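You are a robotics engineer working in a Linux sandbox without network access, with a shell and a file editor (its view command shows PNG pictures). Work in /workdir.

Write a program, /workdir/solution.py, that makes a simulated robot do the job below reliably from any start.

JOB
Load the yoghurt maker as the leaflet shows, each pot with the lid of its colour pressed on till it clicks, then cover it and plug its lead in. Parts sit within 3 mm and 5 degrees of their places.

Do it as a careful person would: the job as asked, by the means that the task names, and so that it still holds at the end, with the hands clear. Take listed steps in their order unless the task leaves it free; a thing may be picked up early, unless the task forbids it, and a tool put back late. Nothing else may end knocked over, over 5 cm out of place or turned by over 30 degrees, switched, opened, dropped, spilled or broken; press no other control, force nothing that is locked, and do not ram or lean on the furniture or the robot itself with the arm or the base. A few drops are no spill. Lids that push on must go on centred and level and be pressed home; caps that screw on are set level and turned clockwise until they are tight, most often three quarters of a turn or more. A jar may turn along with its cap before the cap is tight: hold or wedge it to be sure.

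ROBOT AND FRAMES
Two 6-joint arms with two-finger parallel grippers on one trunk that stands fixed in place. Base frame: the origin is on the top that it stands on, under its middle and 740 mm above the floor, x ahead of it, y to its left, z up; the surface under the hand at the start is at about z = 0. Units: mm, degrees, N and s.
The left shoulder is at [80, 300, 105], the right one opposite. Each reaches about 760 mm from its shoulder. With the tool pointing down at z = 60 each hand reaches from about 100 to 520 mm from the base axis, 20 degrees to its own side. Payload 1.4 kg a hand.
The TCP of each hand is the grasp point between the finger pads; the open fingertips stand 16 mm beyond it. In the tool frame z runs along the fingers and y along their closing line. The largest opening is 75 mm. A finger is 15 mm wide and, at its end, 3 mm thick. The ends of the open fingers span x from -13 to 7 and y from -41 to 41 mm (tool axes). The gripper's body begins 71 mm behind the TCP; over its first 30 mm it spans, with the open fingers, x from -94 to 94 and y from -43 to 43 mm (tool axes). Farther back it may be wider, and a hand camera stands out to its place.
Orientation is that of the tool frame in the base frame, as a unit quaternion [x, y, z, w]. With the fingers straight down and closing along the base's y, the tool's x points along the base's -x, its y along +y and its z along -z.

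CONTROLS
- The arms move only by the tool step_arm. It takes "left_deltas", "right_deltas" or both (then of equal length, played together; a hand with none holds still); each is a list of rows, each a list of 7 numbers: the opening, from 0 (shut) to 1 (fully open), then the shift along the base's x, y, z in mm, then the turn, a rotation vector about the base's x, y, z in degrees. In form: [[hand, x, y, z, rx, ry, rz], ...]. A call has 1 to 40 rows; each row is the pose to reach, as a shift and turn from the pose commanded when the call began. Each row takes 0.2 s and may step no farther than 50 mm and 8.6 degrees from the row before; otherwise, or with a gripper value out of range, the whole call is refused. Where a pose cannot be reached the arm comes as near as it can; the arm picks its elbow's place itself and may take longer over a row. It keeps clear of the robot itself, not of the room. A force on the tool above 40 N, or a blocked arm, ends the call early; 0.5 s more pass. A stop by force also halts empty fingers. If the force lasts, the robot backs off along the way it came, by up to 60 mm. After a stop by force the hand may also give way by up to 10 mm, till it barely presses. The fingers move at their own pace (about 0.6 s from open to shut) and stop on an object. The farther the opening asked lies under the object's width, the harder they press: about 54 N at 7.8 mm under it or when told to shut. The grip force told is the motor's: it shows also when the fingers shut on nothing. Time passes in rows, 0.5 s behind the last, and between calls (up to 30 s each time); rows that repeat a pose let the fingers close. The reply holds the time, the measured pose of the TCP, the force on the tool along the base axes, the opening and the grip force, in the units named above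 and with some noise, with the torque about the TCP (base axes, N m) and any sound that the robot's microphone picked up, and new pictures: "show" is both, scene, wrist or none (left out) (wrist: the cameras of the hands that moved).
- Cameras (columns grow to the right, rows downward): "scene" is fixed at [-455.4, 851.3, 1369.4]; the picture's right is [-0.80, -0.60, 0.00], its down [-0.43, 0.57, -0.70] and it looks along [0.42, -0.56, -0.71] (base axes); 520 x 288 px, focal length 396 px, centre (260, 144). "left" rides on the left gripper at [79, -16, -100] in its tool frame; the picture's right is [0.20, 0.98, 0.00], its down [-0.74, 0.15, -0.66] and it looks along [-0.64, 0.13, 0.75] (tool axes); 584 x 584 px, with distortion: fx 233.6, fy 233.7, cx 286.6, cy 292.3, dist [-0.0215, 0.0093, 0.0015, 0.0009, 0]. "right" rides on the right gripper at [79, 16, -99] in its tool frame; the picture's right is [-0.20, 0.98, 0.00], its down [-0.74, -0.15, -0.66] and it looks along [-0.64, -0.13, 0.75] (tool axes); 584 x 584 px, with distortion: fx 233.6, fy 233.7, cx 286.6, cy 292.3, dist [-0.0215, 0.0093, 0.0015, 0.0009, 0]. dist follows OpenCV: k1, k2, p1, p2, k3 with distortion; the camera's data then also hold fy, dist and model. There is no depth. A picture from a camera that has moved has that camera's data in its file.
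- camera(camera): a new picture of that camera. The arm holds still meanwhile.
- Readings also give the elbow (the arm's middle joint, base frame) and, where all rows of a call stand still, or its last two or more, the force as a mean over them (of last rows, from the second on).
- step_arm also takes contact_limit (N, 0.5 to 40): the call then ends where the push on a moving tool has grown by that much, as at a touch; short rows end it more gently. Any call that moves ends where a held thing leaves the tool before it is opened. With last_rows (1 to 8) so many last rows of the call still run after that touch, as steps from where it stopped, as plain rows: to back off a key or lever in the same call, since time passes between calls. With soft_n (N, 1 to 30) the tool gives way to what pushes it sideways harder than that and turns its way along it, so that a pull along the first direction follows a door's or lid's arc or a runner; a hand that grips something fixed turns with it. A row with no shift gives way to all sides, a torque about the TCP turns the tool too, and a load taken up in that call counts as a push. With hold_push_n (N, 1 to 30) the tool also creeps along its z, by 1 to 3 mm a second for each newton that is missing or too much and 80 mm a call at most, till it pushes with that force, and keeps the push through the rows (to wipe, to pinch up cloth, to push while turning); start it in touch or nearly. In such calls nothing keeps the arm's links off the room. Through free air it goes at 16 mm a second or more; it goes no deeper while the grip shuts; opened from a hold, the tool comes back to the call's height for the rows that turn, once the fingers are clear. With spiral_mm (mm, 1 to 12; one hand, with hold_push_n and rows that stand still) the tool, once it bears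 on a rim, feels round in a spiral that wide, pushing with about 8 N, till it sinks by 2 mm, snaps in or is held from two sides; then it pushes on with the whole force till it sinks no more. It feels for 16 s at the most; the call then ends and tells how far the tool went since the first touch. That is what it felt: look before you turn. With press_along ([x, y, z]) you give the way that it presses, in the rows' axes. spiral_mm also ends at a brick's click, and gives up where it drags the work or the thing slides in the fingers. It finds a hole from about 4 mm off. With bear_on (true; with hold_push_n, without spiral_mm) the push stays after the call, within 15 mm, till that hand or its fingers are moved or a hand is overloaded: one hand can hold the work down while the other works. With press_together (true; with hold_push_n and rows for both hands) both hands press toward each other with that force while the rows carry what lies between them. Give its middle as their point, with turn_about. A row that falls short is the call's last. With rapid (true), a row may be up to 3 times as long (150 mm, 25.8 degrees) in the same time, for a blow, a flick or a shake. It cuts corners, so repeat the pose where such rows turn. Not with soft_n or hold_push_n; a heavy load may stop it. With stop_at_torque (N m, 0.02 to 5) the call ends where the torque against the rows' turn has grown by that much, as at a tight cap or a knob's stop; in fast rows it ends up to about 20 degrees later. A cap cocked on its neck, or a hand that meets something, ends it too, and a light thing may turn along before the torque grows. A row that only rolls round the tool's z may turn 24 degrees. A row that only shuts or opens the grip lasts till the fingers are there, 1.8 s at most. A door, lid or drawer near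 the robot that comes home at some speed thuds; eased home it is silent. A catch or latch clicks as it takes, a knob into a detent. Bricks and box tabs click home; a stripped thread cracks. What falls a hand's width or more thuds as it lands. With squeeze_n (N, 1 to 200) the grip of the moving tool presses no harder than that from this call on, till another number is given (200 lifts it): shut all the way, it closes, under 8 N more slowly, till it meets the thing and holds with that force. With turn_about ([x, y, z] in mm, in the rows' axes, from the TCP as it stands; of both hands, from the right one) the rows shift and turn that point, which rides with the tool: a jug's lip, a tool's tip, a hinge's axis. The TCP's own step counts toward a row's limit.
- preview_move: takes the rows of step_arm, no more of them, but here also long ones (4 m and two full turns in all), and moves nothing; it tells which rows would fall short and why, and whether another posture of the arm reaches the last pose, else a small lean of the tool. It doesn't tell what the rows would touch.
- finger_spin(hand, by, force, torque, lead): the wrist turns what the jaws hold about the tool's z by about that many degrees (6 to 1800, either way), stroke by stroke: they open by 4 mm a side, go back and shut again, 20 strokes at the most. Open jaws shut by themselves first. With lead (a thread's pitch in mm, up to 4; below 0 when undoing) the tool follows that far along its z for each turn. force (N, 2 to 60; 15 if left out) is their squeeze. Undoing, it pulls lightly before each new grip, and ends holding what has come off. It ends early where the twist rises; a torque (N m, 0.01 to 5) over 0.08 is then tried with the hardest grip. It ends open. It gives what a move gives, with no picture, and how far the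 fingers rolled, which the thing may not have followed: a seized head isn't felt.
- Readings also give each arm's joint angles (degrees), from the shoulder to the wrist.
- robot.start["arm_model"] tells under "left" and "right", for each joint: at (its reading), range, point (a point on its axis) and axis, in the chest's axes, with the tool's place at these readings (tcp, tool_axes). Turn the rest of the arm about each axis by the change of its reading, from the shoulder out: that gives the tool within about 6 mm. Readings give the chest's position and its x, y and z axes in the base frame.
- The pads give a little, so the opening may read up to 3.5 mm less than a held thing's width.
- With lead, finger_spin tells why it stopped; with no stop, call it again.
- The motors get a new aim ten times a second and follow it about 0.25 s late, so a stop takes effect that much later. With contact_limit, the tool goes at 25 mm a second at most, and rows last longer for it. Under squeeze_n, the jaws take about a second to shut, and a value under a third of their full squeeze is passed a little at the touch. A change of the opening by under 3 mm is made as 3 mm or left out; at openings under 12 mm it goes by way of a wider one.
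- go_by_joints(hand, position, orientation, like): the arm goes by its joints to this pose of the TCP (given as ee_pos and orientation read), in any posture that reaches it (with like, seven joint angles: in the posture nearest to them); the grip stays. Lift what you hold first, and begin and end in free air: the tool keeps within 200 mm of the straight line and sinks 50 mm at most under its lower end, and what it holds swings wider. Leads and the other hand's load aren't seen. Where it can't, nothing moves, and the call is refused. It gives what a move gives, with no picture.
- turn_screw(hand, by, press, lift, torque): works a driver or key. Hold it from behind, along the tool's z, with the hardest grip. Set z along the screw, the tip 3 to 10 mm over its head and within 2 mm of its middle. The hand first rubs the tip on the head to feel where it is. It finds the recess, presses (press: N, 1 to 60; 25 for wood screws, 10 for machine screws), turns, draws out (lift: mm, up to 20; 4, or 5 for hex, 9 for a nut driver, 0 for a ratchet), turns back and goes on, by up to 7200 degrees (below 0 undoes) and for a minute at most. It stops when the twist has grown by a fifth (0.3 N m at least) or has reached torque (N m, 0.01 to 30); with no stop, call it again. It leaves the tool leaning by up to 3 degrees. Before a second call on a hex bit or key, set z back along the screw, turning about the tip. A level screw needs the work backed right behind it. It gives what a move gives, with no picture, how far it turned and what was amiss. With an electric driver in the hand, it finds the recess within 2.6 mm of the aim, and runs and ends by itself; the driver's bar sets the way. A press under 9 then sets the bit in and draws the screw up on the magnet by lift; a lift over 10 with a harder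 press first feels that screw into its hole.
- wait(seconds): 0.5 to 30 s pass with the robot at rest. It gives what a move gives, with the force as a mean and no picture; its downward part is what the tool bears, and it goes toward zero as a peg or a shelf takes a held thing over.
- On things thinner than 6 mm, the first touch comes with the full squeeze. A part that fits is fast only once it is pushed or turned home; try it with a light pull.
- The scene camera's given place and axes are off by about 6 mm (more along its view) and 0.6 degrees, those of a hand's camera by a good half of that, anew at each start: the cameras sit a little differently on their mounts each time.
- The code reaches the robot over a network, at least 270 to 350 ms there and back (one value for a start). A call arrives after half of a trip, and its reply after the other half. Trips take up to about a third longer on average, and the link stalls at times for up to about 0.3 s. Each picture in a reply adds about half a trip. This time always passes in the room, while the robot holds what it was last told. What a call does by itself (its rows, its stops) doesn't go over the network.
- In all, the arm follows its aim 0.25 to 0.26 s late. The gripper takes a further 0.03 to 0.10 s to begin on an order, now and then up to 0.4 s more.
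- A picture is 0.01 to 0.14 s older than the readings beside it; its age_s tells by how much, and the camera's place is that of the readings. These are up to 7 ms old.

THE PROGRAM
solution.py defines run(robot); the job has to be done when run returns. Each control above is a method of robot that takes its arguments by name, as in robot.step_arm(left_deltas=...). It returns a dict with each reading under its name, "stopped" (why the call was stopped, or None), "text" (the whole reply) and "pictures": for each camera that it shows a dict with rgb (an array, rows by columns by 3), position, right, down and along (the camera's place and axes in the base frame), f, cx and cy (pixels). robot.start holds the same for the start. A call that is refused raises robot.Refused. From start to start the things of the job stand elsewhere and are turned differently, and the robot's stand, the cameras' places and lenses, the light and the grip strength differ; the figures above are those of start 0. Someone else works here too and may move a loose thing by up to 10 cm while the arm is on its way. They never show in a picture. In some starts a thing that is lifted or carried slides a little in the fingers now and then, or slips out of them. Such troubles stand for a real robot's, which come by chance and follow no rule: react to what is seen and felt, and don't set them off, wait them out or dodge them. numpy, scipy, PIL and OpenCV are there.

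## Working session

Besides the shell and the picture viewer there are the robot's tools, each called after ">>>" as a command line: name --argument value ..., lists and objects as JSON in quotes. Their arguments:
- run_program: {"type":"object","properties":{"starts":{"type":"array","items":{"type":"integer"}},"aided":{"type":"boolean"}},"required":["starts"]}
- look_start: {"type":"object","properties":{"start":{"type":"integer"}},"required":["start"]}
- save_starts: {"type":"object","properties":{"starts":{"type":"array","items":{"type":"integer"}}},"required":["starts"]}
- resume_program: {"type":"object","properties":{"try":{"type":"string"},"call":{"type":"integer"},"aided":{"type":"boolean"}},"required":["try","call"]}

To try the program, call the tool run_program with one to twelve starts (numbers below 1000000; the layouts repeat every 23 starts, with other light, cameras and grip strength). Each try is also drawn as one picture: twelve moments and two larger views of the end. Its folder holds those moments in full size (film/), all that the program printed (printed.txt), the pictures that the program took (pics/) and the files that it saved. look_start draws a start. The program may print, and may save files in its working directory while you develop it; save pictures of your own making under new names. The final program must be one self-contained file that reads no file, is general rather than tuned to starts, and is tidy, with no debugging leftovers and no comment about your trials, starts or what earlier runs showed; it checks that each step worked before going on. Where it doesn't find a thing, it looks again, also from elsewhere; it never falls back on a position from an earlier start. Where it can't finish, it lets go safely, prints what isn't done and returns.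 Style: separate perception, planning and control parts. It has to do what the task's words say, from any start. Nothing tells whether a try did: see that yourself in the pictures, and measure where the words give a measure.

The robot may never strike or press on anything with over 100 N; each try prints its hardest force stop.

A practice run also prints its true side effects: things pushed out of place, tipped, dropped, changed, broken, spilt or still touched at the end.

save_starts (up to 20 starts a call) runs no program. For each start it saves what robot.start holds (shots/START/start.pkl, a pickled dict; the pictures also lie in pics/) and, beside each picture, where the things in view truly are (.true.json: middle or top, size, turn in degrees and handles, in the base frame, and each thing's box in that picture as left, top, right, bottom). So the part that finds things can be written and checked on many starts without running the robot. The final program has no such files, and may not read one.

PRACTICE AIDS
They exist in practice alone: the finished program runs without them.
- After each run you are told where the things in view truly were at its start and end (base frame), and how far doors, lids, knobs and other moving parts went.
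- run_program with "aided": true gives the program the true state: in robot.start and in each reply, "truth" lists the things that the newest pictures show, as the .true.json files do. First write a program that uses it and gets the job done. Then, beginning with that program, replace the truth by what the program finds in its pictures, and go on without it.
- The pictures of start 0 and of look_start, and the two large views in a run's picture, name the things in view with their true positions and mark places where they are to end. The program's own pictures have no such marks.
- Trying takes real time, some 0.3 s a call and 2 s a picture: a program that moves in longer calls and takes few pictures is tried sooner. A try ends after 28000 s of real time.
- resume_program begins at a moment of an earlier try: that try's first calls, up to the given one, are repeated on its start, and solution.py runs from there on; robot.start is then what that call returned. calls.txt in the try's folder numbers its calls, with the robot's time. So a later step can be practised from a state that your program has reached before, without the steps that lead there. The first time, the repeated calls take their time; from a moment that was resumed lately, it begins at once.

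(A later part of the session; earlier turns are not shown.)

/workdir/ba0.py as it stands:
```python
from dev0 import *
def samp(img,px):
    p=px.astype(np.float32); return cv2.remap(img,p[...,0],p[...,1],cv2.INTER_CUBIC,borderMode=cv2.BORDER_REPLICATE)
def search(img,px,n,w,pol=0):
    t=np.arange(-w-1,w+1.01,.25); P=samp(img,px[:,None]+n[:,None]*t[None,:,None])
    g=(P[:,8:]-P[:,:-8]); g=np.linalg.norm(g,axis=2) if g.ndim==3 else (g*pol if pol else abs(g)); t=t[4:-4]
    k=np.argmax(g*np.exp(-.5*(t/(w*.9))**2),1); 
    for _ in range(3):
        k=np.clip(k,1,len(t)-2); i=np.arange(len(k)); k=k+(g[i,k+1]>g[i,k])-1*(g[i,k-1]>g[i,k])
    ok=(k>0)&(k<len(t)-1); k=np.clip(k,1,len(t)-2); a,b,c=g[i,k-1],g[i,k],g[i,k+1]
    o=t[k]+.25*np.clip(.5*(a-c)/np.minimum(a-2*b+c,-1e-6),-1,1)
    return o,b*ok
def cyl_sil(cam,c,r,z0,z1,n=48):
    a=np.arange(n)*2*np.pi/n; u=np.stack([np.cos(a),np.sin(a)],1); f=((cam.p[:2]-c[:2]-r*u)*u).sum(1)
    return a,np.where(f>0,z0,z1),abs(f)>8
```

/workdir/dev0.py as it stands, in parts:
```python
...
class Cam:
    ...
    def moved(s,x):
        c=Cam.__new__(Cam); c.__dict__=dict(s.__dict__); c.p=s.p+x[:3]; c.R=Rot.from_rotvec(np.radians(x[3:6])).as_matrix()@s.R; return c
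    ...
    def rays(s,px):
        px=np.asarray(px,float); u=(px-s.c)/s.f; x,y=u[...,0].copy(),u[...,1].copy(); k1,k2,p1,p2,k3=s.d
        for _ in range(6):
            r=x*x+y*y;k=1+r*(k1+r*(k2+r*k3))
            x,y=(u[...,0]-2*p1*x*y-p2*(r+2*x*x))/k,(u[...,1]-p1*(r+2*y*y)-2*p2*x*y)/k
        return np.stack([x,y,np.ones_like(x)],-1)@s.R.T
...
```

View /workdir/tmp/a.png

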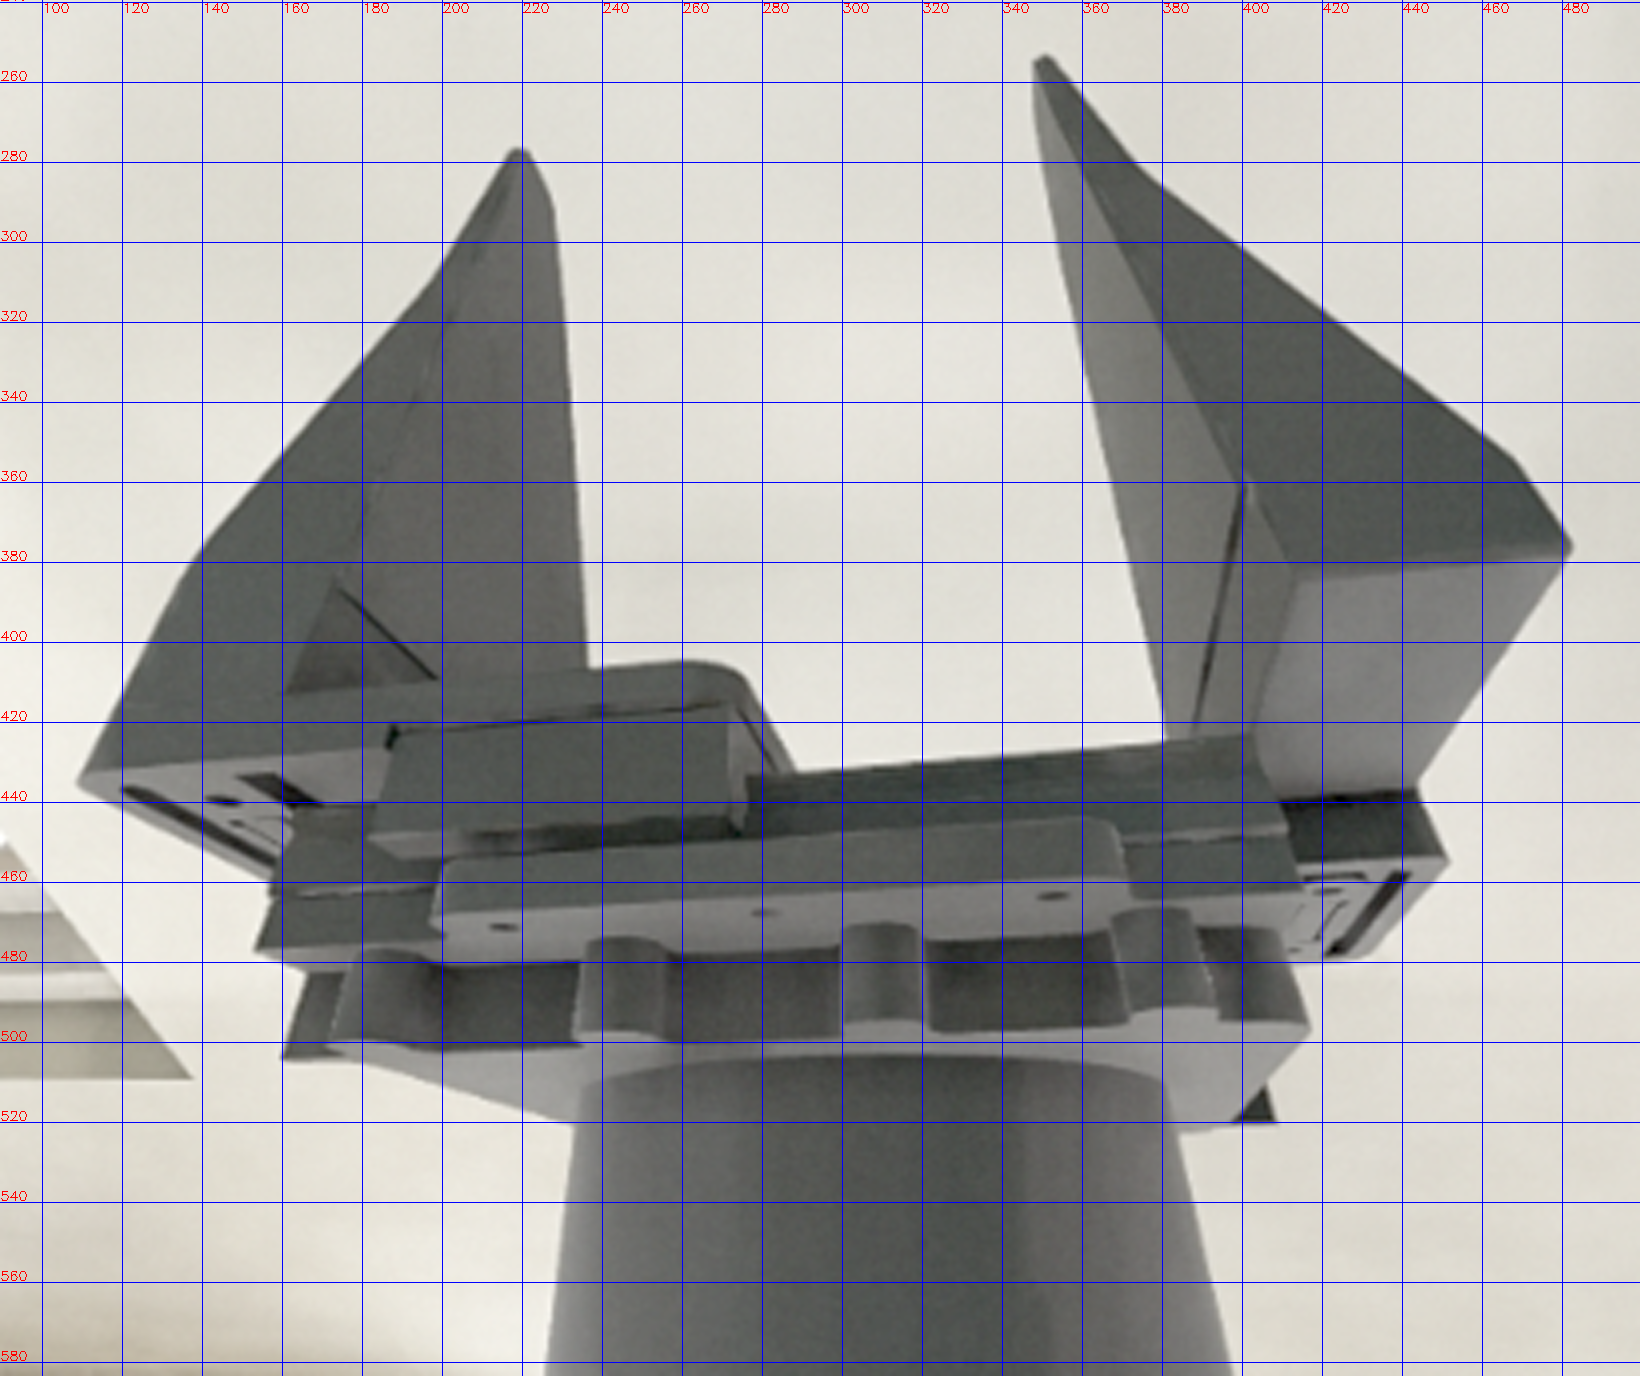

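```bash
cd /workdir; cat > tmp/t.py <<'E'
from ba0 import *
np.set_printoptions(precision=1)
def toolcam(pic,h):
    c=Cam(pic); s=1 if h=='right' else -1
    c.p=np.array([78.5,16*s,-99.3]); c.R=Rot.from_matrix(np.array([[-.2035*s,.979,0],[-.739,-.1535*s,-.656],[-.6425,-.134*s,.7547]]).T).as_matrix(); return c
D=[(h,toolcam(pickle.load(open(f'shots/{s}/start.pkl','rb'))['pictures'][h],h)) for s in range(40) for h in ('right','left')]
c=D[2][1].moved(np.zeros(6))
def tri(a,b):
    da,db=c.rays(a),c.rays(b); m=np.array([1,-1,1]); t=np.linalg.lstsq(np.stack([da,-db*m],1),c.p*m-c.p,rcond=None)[0]; return (c.p+da*t[0]+c.p*m+db*m*t[1])/2
def at(px,ax,v): d=c.rays(px); return c.p+d*(v-c.p[ax])/d[ax]
print('C',tri((349,254),(220,277)),'D',tri((352.5,254),(216.5,277.5)),'B',tri((348,266),(227.5,290)),'E',tri((375,282),(198,309)),'F',tri((468,354),(140,378)),'A',tri((376,400),(236.5,407)))
V={'C':[7,37.5,16],'B':[-7,37.5,16],'A':[-45,37.5,-40],'D':[7,40.5,16],'E':[8,46,-4],'F':[12,70,-50]}
for k,px in (('C',(349,254)),('B',(348,266)),('A',(381,424))): print(k,at(px,1,37.5))
for k,px in (('C',(220,277)),('B',(227.5,290)),('A',(236.5,407))): print(k,at(px,1,-37.5))
for px in ((483,376),(413,385),(108,435),(160,413),(240,407),(262,404.5)): print(px,at(px,0,10))
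E
./py tmp/t.py
```

```text
C [13.1 33.4 -1.5] D [13.6 34.9 -2.5] B [ 4.7 32.7 -1.3] E [ 11.9  39.7 -23.2] F [  3.4  60.8 -53. ] A [-37.9  34.8 -48.5]
C [-2.1 37.5 21.5]
B [-14.7  37.5  26.8]
A [-60.5  37.5 -52.7]
C [  7.5 -37.5   6.5]
B [ -3.5 -37.5   7.7]
A [-43.9 -37.5 -44.4]
(483, 376) [ 10.   56.6 -66.4]
(413, 385) [ 10.   38.1 -67. ]
(108, 435) [ 10.  -55.9 -73.8]
(160, 413) [ 10.  -40.1 -68.4]
(240, 407) [ 10.  -12.8 -68.7]
(262, 404.5) [ 10.   -5.8 -68.5]
```

```bash
cd /workdir && ls && cat explib.py && cat dev0.py && cat py && cat mont.py
```

```text
ba0.py
dev0.py
explib.py
kin0.py
mont.py
pics
py
runs
shots
solution.py
start0
tmp
import numpy as np, cv2, pickle, time
from scipy.spatial.transform import Rotation as Rot
np.set_printoptions(precision=1,suppress=True,linewidth=200)
VERB=0
DOWN=np.diag([-1.,1,-1])
def rz(a): return Rot.from_euler('z',a,degrees=True).as_matrix()
def ry(a): return Rot.from_euler('y',a,degrees=True).as_matrix()
def rx(a): return Rot.from_euler('x',a,degrees=True).as_matrix()
def ori(yaw=0,pitch=0,roll=0): return rz(yaw)@ry(-pitch)@rz(roll)@DOWN
BASE={'left':np.array([60.,300,0]),'right':np.array([60.,-300,0])}
LO=np.array([-148,-88,2,-88,2,-118.]);HI=np.array([173,118,175,88,178,118.])
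def fk(h,q):
    s=1 if h=='right' else -1
    R=rz(s*q[0]); p=BASE[h]+R@[20,0,105]
    R=R@ry(q[1]); p=p+R@[0,0,264]
    R=R@ry(q[2]-90); p=p+R@[245,0,60]
    R=R@ry(q[3]-90); p=p+R@[0,0,-74]
    R=R@rx(-s*(q[4]-90))@rz(-s*q[5]); p=p+R@[-44,0,-166.3]
    return p,R@DOWN
def ik(h,p,R):
    s=1 if h=='right' else -1
    W=np.array(p)-R@[44,0,166.3]-BASE[h]
    az=np.degrees(np.arctan2(W[1],W[0])); Z=rz(-az); W=Z@W-[20,0,105]; M=Z@R@DOWN
    b,a,c=Rot.from_matrix(M).as_euler('YXZ',degrees=True)
    J=W+ry(b)@[0,0,74]; d=np.hypot(J[0],J[2]); L=np.hypot(245,60)
    ce=(d*d-264**2-L*L)/(2*264*L)
    if abs(ce)>1: return None
    e=np.arccos(ce); q2=np.degrees(np.arctan2(J[0],J[2])-np.arctan2(L*np.sin(e),264+L*np.cos(e)))
    q3=np.degrees(e+np.arctan2(60,245))
    return np.array([s*az,q2,q3,b-q2-q3+180,90-s*a,-s*c])
def ok(h,p,R):
    q=ik(h,p,R); return q is not None and (q>LO+1).all() and (q<HI-1).all()
class H:
    def __init__(s,robot):
        s.r=robot; s.last=robot.start; s.log=[robot.start]; s.g={'left':1.,'right':1.}
    def pose(s,h): return np.array(s.last[h+'_ee_pos']),Rot.from_quat(s.last[h+'_orientation']).as_matrix()
    def mv(s,h,p=None,R=None,g=None,step=30,ang=7,hold=1,show=None,**k):
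        p0,R0=s.pose(h)
        p=p0 if p is None else np.array(p,float); R=R0 if R is None else R
        if not ok(h,p,R): print('UNREACH',p,ik(h,p,R)); return
        g=s.g[h] if g is None else g
        d=p-p0; rv=np.degrees(Rot.from_matrix(R@R0.T).as_rotvec())
        n=int(max(1,np.ceil(np.linalg.norm(d)/step),np.ceil(np.linalg.norm(rv)/ang)))
        rows=[[g,*(d*min(i,n)/n),*(rv*min(i,n)/n)] for i in range(1,n+1+hold)]
        return s.rows(h,rows,p,R,show,**k)
    def rows(s,h,rows,p,R,show=None,**k):
        rows=[[float(x) for x in r] for r in rows]
        if show: k['show']=show
        o=s.r.step_arm(**{h+'_deltas':rows},**k)
        s.g[h]=rows[-1][0]; s.last=o; o['rows']=(h,rows)
        Rm=s.pose(h)[1]
        if VERB: print(f"t={o['time_s']:.1f}",h,'cmd',p,'err',np.array(o[h+'_ee_pos'])-p,'rot',np.degrees(Rot.from_matrix(Rm@R.T).as_rotvec()),'F',o[h+'_ft_force'],'w',o[h+'_grip_width'],o[h+'_grasp_force'],'q',o[h+'_joint angles'],o['stopped'],[l for l in o['text'].split('\n') if 'reach' in l or 'sound' in l or 'click' in l])
        s.log.append(o)
        return o
    def save(s): pickle.dump(s.log,open('log.pkl','wb'))
import numpy as np,cv2,pickle,glob,json
from scipy.spatial.transform import Rotation as Rot
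from scipy.optimize import least_squares
from scipy import ndimage as ndi
np.set_printoptions(precision=2,suppress=True,linewidth=200)
class Cam:
    def __init__(s,pic):
        s.rgb=pic['rgb']; s.p=np.array(pic['position'],float)
        s.R=Rot.from_matrix(np.array([pic['right'],pic['down'],pic['along']]).T).as_matrix()
        s.f=np.array([pic['f'],pic.get('fy',pic['f'])]); s.c=np.array([pic['cx'],pic['cy']]); s.d=np.array(pic.get('dist',np.zeros(5)),float)
    def moved(s,x):
        c=Cam.__new__(Cam); c.__dict__=dict(s.__dict__); c.p=s.p+x[:3]; c.R=Rot.from_rotvec(np.radians(x[3:6])).as_matrix()@s.R; return c
    def proj(s,X):
        Y=(np.asarray(X,float)-s.p)@s.R; z=np.maximum(Y[...,2],1e-3); x=Y[...,0]/z;y=Y[...,1]/z; r=np.minimum(x*x+y*y,5); k1,k2,p1,p2,k3=s.d
        return np.stack([x*k+2*p1*x*y+p2*(r+2*x*x),y*k+p1*(r+2*y*y)+2*p2*x*y],-1)*s.f+s.c
    def rays(s,px):
        px=np.asarray(px,float); u=(px-s.c)/s.f; x,y=u[...,0].copy(),u[...,1].copy(); k1,k2,p1,p2,k3=s.d
        for _ in range(6):
            r=x*x+y*y;k=1+r*(k1+r*(k2+r*k3))
            x,y=(u[...,0]-2*p1*x*y-p2*(r+2*x*x))/k,(u[...,1]-p1*(r+2*y*y)-2*p2*x*y)/k
        return np.stack([x,y,np.ones_like(x)],-1)@s.R.T
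    def plane(s,px,z):
        d=s.rays(px); return s.p+d*((z-s.p[2])/d[...,2])[...,None]
def circ(c,r,z,n=60):
    a=np.arange(n)*2*np.pi/n; return np.stack([c[0]+r*np.cos(a),c[1]+r*np.sin(a),z+0*a],-1)
def draw(im,px,col,s=1):
    for p in px:
        if abs(p).max()<2000: cv2.circle(im,(int((p[0]+.5)*s*16-8),int((p[1]+.5)*s*16-8)),12,col,-1,cv2.LINE_AA,4)
def truth(s):
    T={}
    for f in glob.glob(f'shots/{s}/pics/*.true.json'):
        for t in json.load(open(f))['things']: T[(t['name'],tuple(t['centre']))]=t
    return list(T.values())
def tile(ims,cols,out='tmp/a.png'):
    ims=list(ims)
    while len(ims)%cols: ims.append(ims[0]*0)
    cv2.imwrite(out,np.vstack([np.hstack(ims[i:i+cols]) for i in range(0,len(ims),cols)]))
#!/bin/bash
rm -f /workdir/tmp/a.png
OMP_NUM_THREADS=1 OPENBLAS_NUM_THREADS=1 PYTHONPATH=/workdir:$PYTHONPATH exec python3 "$@"
import sys,cv2,numpy as np
def mont(files,out,cols=3,scale=1,rot=True):
    ims=[]
    for f in files:
        im=cv2.imread(f)
        if rot and im.shape[0]==im.shape[1]: im=im[::-1,::-1].copy()
        im=cv2.resize(im,None,fx=scale,fy=scale,interpolation=cv2.INTER_CUBIC if scale>1 else cv2.INTER_AREA)
        cv2.putText(im,f.split('/')[-1],(5,20),0,0.6,(0,0,255),2); ims.append(im)
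    H=max(i.shape[0] for i in ims); W=max(i.shape[1] for i in ims)
    ims=[np.pad(i,((0,H-i.shape[0]),(0,W-i.shape[1]),(0,0))) for i in ims]
    while len(ims)%cols: ims.append(ims[0]*0)
    cv2.imwrite(out,np.vstack([np.hstack(ims[i:i+cols]) for i in range(0,len(ims),cols)]))
if __name__=='__main__': mont(sys.argv[3:],'tmp/a.png',int(sys.argv[1]),float(sys.argv[2]))
```

View /workdir/start0/pics/000_scene.png

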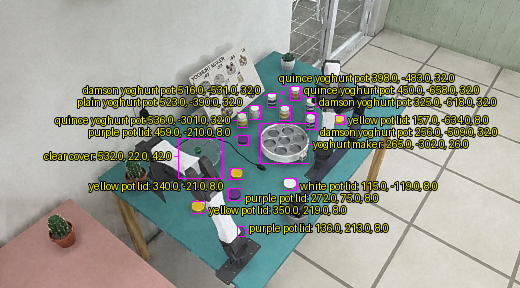

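```bash
cd /workdir && ls runs runs/007_start21 runs/007_start21/pics | head -70; ./py mont.py 3 0.9 $(ls runs/005_start1/pics/*.png | sed -n '3p;6p;9p;14p;20p;25p')
```

```text
runs:
002_start1
004_start1
005_start1
006_start1
007_start0
007_start12
007_start21
007_start6

runs/007_start21:
calls.txt
film
film.png
log.pkl
pics
printed.txt
solution.py

runs/007_start21/pics:
000_left.json
000_left.png
000_right.json
000_right.png
000_scene.json
000_scene.png
002_left.json
002_left.png
002_right.json
002_right.png
004_left.json
004_left.png
004_right.json
004_right.png
005_left.json
005_left.png
005_right.json
005_right.png
007_left.json
007_left.png
007_right.json
007_right.png
008_left.json
008_left.png
008_right.json
008_right.png
009_left.json
009_left.png
009_right.json
009_right.png
011_left.json
011_left.png
011_right.json
011_right.png
```

View /workdir/tmp/a.png

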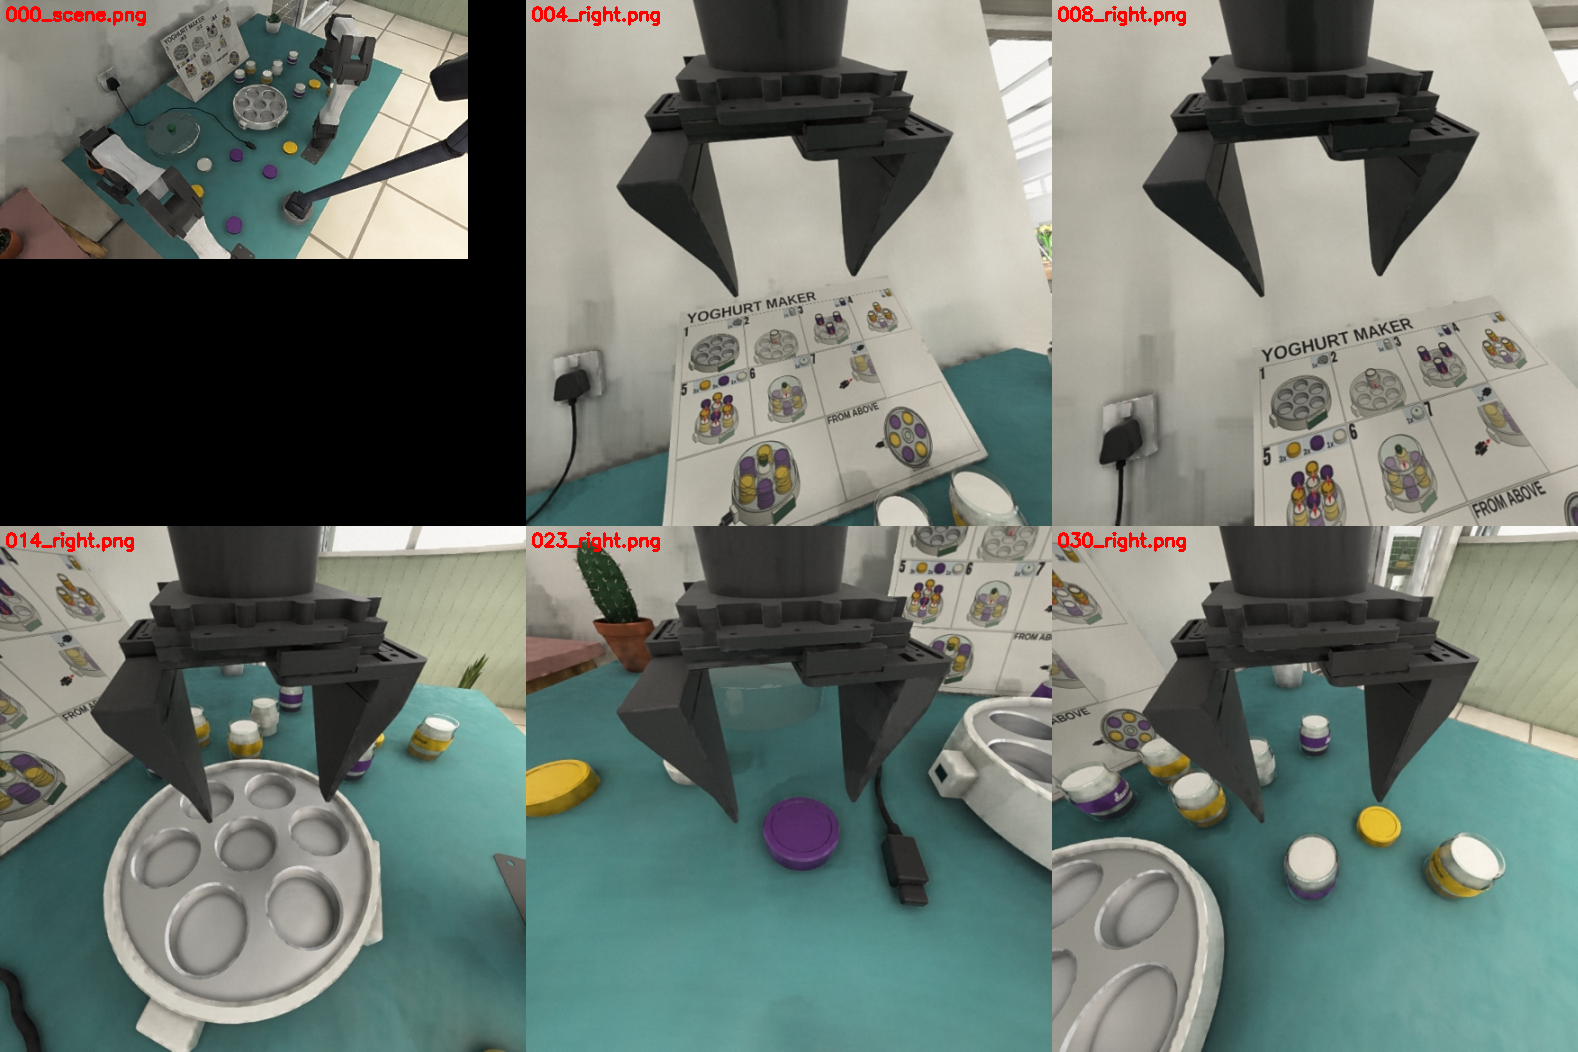

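```bash
cd /workdir && ls -lt tmp | head -40; cat ba0.py; cat tmp/main.py; cat kin0.py | head -60
```

```text
total 36344
-rw-r--r-- 1 agent agent  1934022 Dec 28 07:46 a.png
-rw-r--r-- 1 agent agent     1228 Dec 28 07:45 t.py
-rw-r--r-- 1 agent agent     1267 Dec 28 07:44 main.py
-rw-r--r-- 1 agent agent     2602 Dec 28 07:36 t2.py
-rw-r--r-- 1 agent agent 27194876 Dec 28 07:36 ba.pkl
-rw-r--r-- 1 agent agent   682341 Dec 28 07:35 gm.pkl
-rw-r--r-- 1 agent agent  1673970 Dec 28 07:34 b.png
-rw-r--r-- 1 agent agent     1064 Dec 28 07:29 lay.py
-rw-r--r-- 1 agent agent  2869516 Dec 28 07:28 sc1.png
-rw-r--r-- 1 agent agent  2832356 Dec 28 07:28 sc0.png
from dev0 import *
def samp(img,px):
    p=px.astype(np.float32); return cv2.remap(img,p[...,0],p[...,1],cv2.INTER_CUBIC,borderMode=cv2.BORDER_REPLICATE)
def search(img,px,n,w,pol=0):
    t=np.arange(-w-1,w+1.01,.25); P=samp(img,px[:,None]+n[:,None]*t[None,:,None])
    g=(P[:,8:]-P[:,:-8]); g=np.linalg.norm(g,axis=2) if g.ndim==3 else (g*pol if pol else abs(g)); t=t[4:-4]
    k=np.argmax(g*np.exp(-.5*(t/(w*.9))**2),1); 
    for _ in range(3):
        k=np.clip(k,1,len(t)-2); i=np.arange(len(k)); k=k+(g[i,k+1]>g[i,k])-1*(g[i,k-1]>g[i,k])
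    ok=(k>0)&(k<len(t)-1); k=np.clip(k,1,len(t)-2); a,b,c=g[i,k-1],g[i,k],g[i,k+1]
    o=t[k]+.25*np.clip(.5*(a-c)/np.minimum(a-2*b+c,-1e-6),-1,1)
    return o,b*ok
def cyl_sil(cam,c,r,z0,z1,n=48):
    a=np.arange(n)*2*np.pi/n; u=np.stack([np.cos(a),np.sin(a)],1); f=((cam.p[:2]-c[:2]-r*u)*u).sum(1)
    return a,np.where(f>0,z0,z1),abs(f)>8
def cyl(h,az,r,z,t):
    s=1 if h=='left' else -1
    return BASE[h]+rz(s*az)@[r,0,z],ori(s*az,t)
def run(robot):
    h=H(robot)
    def both(tl,show=None):
        rows={}
        T={a:cyl(a,*tl[a]) for a in tl}; P={a:h.pose(a) for a in tl}
        Q={a:(ik(a,*P[a]),ik(a,*T[a])) for a in tl}
        n=int(max(abs(Q[a][1]-Q[a][0]).max()/5.5 for a in tl))+2
        for a in tl:
            rows[a+'_deltas']=[]
            for i in list(range(1,n+1))+[n]:
                p,R=fk(a,Q[a][0]+(Q[a][1]-Q[a][0])*i/n)
                rows[a+'_deltas'].append([1.]+list(map(float,np.r_[p-P[a][0],np.degrees(Rot.from_matrix(R@P[a][1].T).as_rotvec())])))
        if show: rows['show']=show
        o=robot.step_arm(**rows); h.last=o; h.log.append(o)
        if o['stopped'] or 'reach' in o['text']: print(tl,o['stopped'],[l for l in o['text'].split('\n') if 'reach' in l])
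    def cur(a):
        d=h.pose(a)[0]-BASE[a]; return np.degrees(np.arctan2(d[1],d[0]))*(1 if a=='left' else -1),np.hypot(d[0],d[1])
    both({a:(*cur(a),200,15) for a in ('left','right')})
    for az,r,z,t in ((75,200,250,22),(30,200,250,22),(-15,200,250,22),(-55,170,250,22),(-60,170,165,3),(0,190,165,3),(60,190,165,3)):
        both({a:(az,r,z,t) for a in ('left','right')},'wrist')
    h.save()
import pickle,numpy as np,glob,json
from scipy.spatial.transform import Rotation as Rot
np.set_printoptions(precision=2,suppress=True,linewidth=200)
def fk(m,q,full=False):
    R=np.eye(3);t=np.zeros(3);out=[]
    for j in range(7):
        a=np.array(m['axis'][j]);p=np.array(m['point'][j])
        if not a.any(): continue
        out.append((R@p+t,R@a))
        Rj=Rot.from_rotvec(a/np.linalg.norm(a)*np.radians(q[j]-m['at'][j])).as_matrix()
        t=t+R@(p-Rj@p);R=R@Rj
    r=(R@np.array(m['tcp'])+t,R@np.array(m['tool_axes']).T)
    return (r,out) if full else r
if __name__=='__main__':
  for s in (0,1,9):
    d=pickle.load(open(f'shots/{s}/start.pkl','rb'))
    for h in ('left','right'):
        m=d['arm_model'][h]
        (p,R),o=fk(m,[0,0,0,90,90,90,0],True)
        print(s,h,p,R.ravel()); 
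        if s==0:
            for a in o: print('   ',a)
  L=pickle.load(open('runs/004_start1/log.pkl','rb'))
  m=pickle.load(open(f'shots/1/start.pkl','rb'))['arm_model']['right']
  for o in L:
    p,R=fk(m,o['right_joint angles']); print(p+o['chest position']-o['right_ee_pos'],np.degrees(Rot.from_matrix(R@Rot.from_quat(o['right_orientation']).as_matrix().T).as_rotvec()))
  print(L[-2]['text']); print(L[-2]['truth']); print(L[-2].keys())
  for s in range(23):
    T={}
    for f in glob.glob(f'shots/{s}/pics/*.true.json')+glob.glob(f'shots/{s+23}/pics/*.true.json'):
        for t in json.load(open(f))['things']: T[(t['name'],tuple(t['centre']))]=t
    D=lambda c:(int(np.hypot(c[0]-60,c[1]-300)),int(np.hypot(c[0]-60,c[1]+300)))
    print(s,'maker',[D(c) for n,c in T if 'maker' in n],'cover',[D(c) for n,c in T if 'cover' in n],'pots',sorted(min(D(c)) for n,c in T if 'yoghurt pot' in n),'lids',sorted(min(D(c)) for n,c in T if 'lid' in n))
```

```bash
cd /workdir && ./py -c "
import pickle
L=pickle.load(open('runs/005_start1/log.pkl','rb'))
print(L[5]['text'])
print(L[5].keys())
for t in L[0]['truth']: print(t)
"
```

```text
time_s: 12.7
left_ee_pos: [399.5, 296.6, 130.2]
left_orientation: [-0.003, 1.0, -0.003, 0.003]
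left_ft_force: [-0.4, 0.1, -0.1]
left_wrist_torque: [0.0, -0.03, 0.04]
left_grip_width: 75.1
left_grasp_force: 0.1
left_joint angles: [0.3, 24.9, 0.0, 72.9, 81.9, 89.6, 0.7]
left_elbow: [191.1, 299.0, 345.3]
right_ee_pos: [551.0, -401.0, 336.9]
right_orientation: [0.007, 0.859, 0.0, 0.513]
right_ft_force: [-2.0, 1.4, -3.3]
right_wrist_torque: [-0.02, -0.05, -0.03]
right_grip_width: 75.1
right_grasp_force: 0.0
right_joint angles: [-15.4, 17.8, 0.0, 53.9, 47.4, 76.9, -6.7]
right_elbow: [157.2, -327.0, 355.9]
right joints allow a turn about the tool's z of: [120.0, -110.0]
chest position: [-0.1, -0.1, 105.0]
chest axes: [[1.0, 0.0, 0.0], [0.0, 1.0, 0.0], [0.0, 0.0, 1.0]]
dict_keys(['stopped', 'text', 'time_s', 'left_ee_pos', 'left_orientation', 'left_ft_force', 'left_wrist_torque', 'left_grip_width', 'left_grasp_force', 'left_joint angles', 'left_elbow', 'right_ee_pos', 'right_orientation', 'right_ft_force', 'right_wrist_torque', 'right_grip_width', 'right_grasp_force', 'right_joint angles', 'right_elbow', "right joints allow a turn about the tool's z of", 'chest position', 'chest axes', 'truth', 'pictures', 'rows'])
{'name': 'yoghurt maker', 'centre': [352.0, -292.0, 26.0], 'size': [247.0, 237.0, 52.0], 'yaw': -90.0, 'tilt': 0, 'foot_top_z': [0.0, 52.0]}
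{'name': 'plain yoghurt pot', 'centre': [429.0, -564.0, 32.0], 'size': [54.0, 54.0, 64.0], 'yaw': 51.0, 'tilt': 0, 'foot_top_z': [0.0, 64.0]}
{'name': 'damson yoghurt pot', 'centre': [263.0, -489.0, 32.0], 'size': [54.0, 54.0, 64.0], 'yaw': 25.0, 'tilt': 0, 'foot_top_z': [0.0, 64.0]}
{'name': 'quince yoghurt pot', 'centre': [430.0, -472.0, 32.0], 'size': [54.0, 54.0, 64.0], 'yaw': -16.0, 'tilt': 0, 'foot_top_z': [0.0, 64.0]}
{'name': 'damson yoghurt pot', 'centre': [538.0, -400.0, 32.0], 'size': [54.0, 54.0, 64.0], 'yaw': -42.0, 'tilt': 0, 'foot_top_z': [0.0, 64.0]}
{'name': 'quince yoghurt pot', 'centre': [140.0, -585.0, 32.0], 'size': [54.0, 54.0, 64.0], 'yaw': 128.0, 'tilt': 0, 'foot_top_z': [0.0, 64.0]}
{'name': 'damson yoghurt pot', 'centre': [405.0, -678.0, 32.0], 'size': [54.0, 54.0, 64.0], 'yaw': -62.0, 'tilt': 0, 'foot_top_z': [0.0, 64.0]}
{'name': 'quince yoghurt pot', 'centre': [534.0, -484.0, 32.0], 'size': [54.0, 54.0, 64.0], 'yaw': 98.0, 'tilt': 0, 'foot_top_z': [0.0, 64.0]}
{'name': 'clear cover', 'centre': [544.0, 38.0, 42.0], 'size': [214.0, 214.0, 84.0], 'yaw': -92.0, 'tilt': 0, 'foot_top_z': [0.0, 84.0]}
{'name': 'white pot lid', 'centre': [363.0, 59.0, 8.0], 'size': [56.0, 56.0, 16.0], 'yaw': -93.0, 'tilt': 0, 'foot_top_z': [0.0, 16.0]}
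{'name': 'purple pot lid', 'centre': [136.0, 169.0, 8.0], 'size': [56.0, 56.0, 16.0], 'yaw': -114.0, 'tilt': 0, 'foot_top_z': [0.0, 16.0]}
{'name': 'yellow pot lid', 'centre': [143.0, -206.0, 8.0], 'size': [56.0, 56.0, 16.0], 'yaw': 25.0, 'tilt': 0, 'foot_top_z': [0.0, 16.0]}
{'name': 'purple pot lid', 'centre': [150.0, -69.0, 8.0], 'size': [56.0, 56.0, 16.0], 'yaw': -96.0, 'tilt': 0, 'foot_top_z': [0.0, 16.0]}
{'name': 'yellow pot lid', 'centre': [234.0, -595.0, 8.0], 'size': [56.0, 56.0, 16.0], 'yaw': 26.0, 'tilt': 0, 'foot_top_z': [0.0, 16.0]}
{'name': 'purple pot lid', 'centre': [293.0, -50.0, 8.0], 'size': [56.0, 56.0, 16.0], 'yaw': -109.0, 'tilt': 0, 'foot_top_z': [0.0, 16.0]}
{'name': 'yellow pot lid', 'centre': [314.0, 162.0, 8.0], 'size': [56.0, 56.0, 16.0], 'yaw': 149.0, 'tilt': 0, 'foot_top_z': [0.0, 16.0]}
```

```bash
cd /workdir && cat tmp/t2.py; ./py -c "
import pickle,numpy as np
np.set_printoptions(precision=2,suppress=True,linewidth=200)
B=pickle.load(open('tmp/ba.pkl','rb'))
print(type(B),len(B))
for b in B: print(type(b), len(b) if hasattr(b,'__len__') else b)
"; cat tmp/t.py
```

```text
from ba0 import *
S,Xs,V=pickle.load(open('tmp/ba.pkl','rb')); GM=pickle.load(open('tmp/gm.pkl','rb')); T=truth(1)
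lids=[t['centre'] for t in T if 'lid' in t['name']]; pots=[t['centre'] for t in T if 'yoghurt pot' in t['name']]
def sweep(cs,rs,zs,maxd,side=None):
    acc=np.zeros((len(zs),len(rs))); cnt=np.zeros_like(acc)
    for j,(h,cam,o) in enumerate(V):
        if j in (1,22,23,24): continue
        im=cv2.GaussianBlur(cam.rgb.astype(np.float32),(0,0),.5)
        g=np.sqrt((cv2.Sobel(im,-1,1,0)**2+cv2.Sobel(im,-1,0,1)**2).sum(2)); g=np.sqrt(g); ok=(~GM[h]).astype(np.float32); ok[[0,-1]]=0; ok[:,[0,-1]]=0
        for c in cs:
            for a in np.arange(0,6.28,.1):
                u=np.array([np.cos(a),np.sin(a),0]); X=np.array([c[0],c[1],0])+rs[None,:,None]*u+zs[:,None,None]*np.array([0,0,1.])
                m=X.mean((0,1))
                if np.linalg.norm(m-cam.p)>maxd or (m-cam.p)@cam.R[:,2]<40: continue
                px=cam.proj(X); w=samp(ok,px)>.99; acc+=samp(g,px)*w; cnt+=w
    A=acc/np.maximum(cnt,1); A=(A-A.min())/(A.max()-A.min()); im=cv2.applyColorMap((A*255).astype(np.uint8),cv2.COLORMAP_TURBO)[::-1]
    im=cv2.resize(im,None,fx=3,fy=3,interpolation=cv2.INTER_CUBIC); im=np.pad(im,((max(0,900-len(im)),0),(0,10),(0,0)))[-900:].copy()
    for r in range(0,130,5):
        x=int((r-rs[0])*12+1)
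        if 0<=x<im.shape[1]: cv2.line(im,(x,0),(x,900),(255,255,255)); cv2.putText(im,str(r),(x,12),0,.45,(255,255,255))
    for z in range(0,100,5):
        y=int(898-(z-zs[0])*12); cv2.line(im,(0,y),(900,y),(255,255,255)); cv2.putText(im,str(z),(0,y-2),0,.45,(255,255,255))
    return im
A=np.arange
W=[S[:2]+(k<6)*72*np.array([np.cos(np.radians(90+60*k)),np.sin(np.radians(90+60*k))]) for k in range(7)]
cv2.imwrite('tmp/a.png',np.hstack([sweep([S[:2]],A(95,125,.25),A(-3,65,.25),260),sweep(W,A(18,40,.25),A(-3,65,.25),260),sweep(lids,A(15,35,.25),A(-3,30,.25),260),sweep(pots,A(14,35,.25),A(-3,72,.25),280)]))
from explib import fk
def model(h,q,x):
    p,R=fk(h,q+x[:6]); p=p+R@x[6:9]+x[12:15]; return p,R@Rot.from_rotvec(np.radians(x[9:12])).as_matrix()
J=[j for j in range(2,19)]
def F(x,pri):
    r=[]
    for j in J:
        h,c,o=V[j]; q=np.delete(o[h+'_joint angles'],2); p0,R0=fk(h,q); p,R=model(h,q,x)
        r.append(np.r_[p-p0-Xs[j,:3],(np.degrees(Rot.from_matrix(R@R0.T).as_rotvec())-Xs[j,3:])*3])
    return np.r_[np.ravel(r),x/pri]
for b in (.01,5):
    pri=np.r_[[5]*6,[4]*3,[.5]*3,[b]*3]; r=least_squares(F,np.zeros(15),args=(pri,)); print(r.x); print(r.fun[:-15].reshape(-1,6).std(0)/[1,1,1,3,3,3])
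print(r.fun[:-15].reshape(-1,6)/[1,1,1,3,3,3])
<class 'tuple'> 3
<class 'numpy.ndarray'> 13
<class 'numpy.ndarray'> 26
<class 'list'> 26
from ba0 import *
np.set_printoptions(precision=1)
def toolcam(pic,h):
    c=Cam(pic); s=1 if h=='right' else -1
    c.p=np.array([78.5,16*s,-99.3]); c.R=Rot.from_matrix(np.array([[-.2035*s,.979,0],[-.739,-.1535*s,-.656],[-.6425,-.134*s,.7547]]).T).as_matrix(); return c
D=[(h,toolcam(pickle.load(open(f'shots/{s}/start.pkl','rb'))['pictures'][h],h)) for s in range(40) for h in ('right','left')]
c=D[2][1].moved(np.zeros(6))
def tri(a,b):
    da,db=c.rays(a),c.rays(b); m=np.array([1,-1,1]); t=np.linalg.lstsq(np.stack([da,-db*m],1),c.p*m-c.p,rcond=None)[0]; return (c.p+da*t[0]+c.p*m+db*m*t[1])/2
def at(px,ax,v): d=c.rays(px); return c.p+d*(v-c.p[ax])/d[ax]
print('C',tri((349,254),(220,277)),'D',tri((352.5,254),(216.5,277.5)),'B',tri((348,266),(227.5,290)),'E',tri((375,282),(198,309)),'F',tri((468,354),(140,378)),'A',tri((376,400),(236.5,407)))
V={'C':[7,37.5,16],'B':[-7,37.5,16],'A':[-45,37.5,-40],'D':[7,40.5,16],'E':[8,46,-4],'F':[12,70,-50]}
for k,px in (('C',(349,254)),('B',(348,266)),('A',(381,424))): print(k,at(px,1,37.5))
for k,px in (('C',(220,277)),('B',(227.5,290)),('A',(236.5,407))): print(k,at(px,1,-37.5))
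for px in ((483,376),(413,385),(108,435),(160,413),(240,407),(262,404.5)): print(px,at(px,0,10))
```

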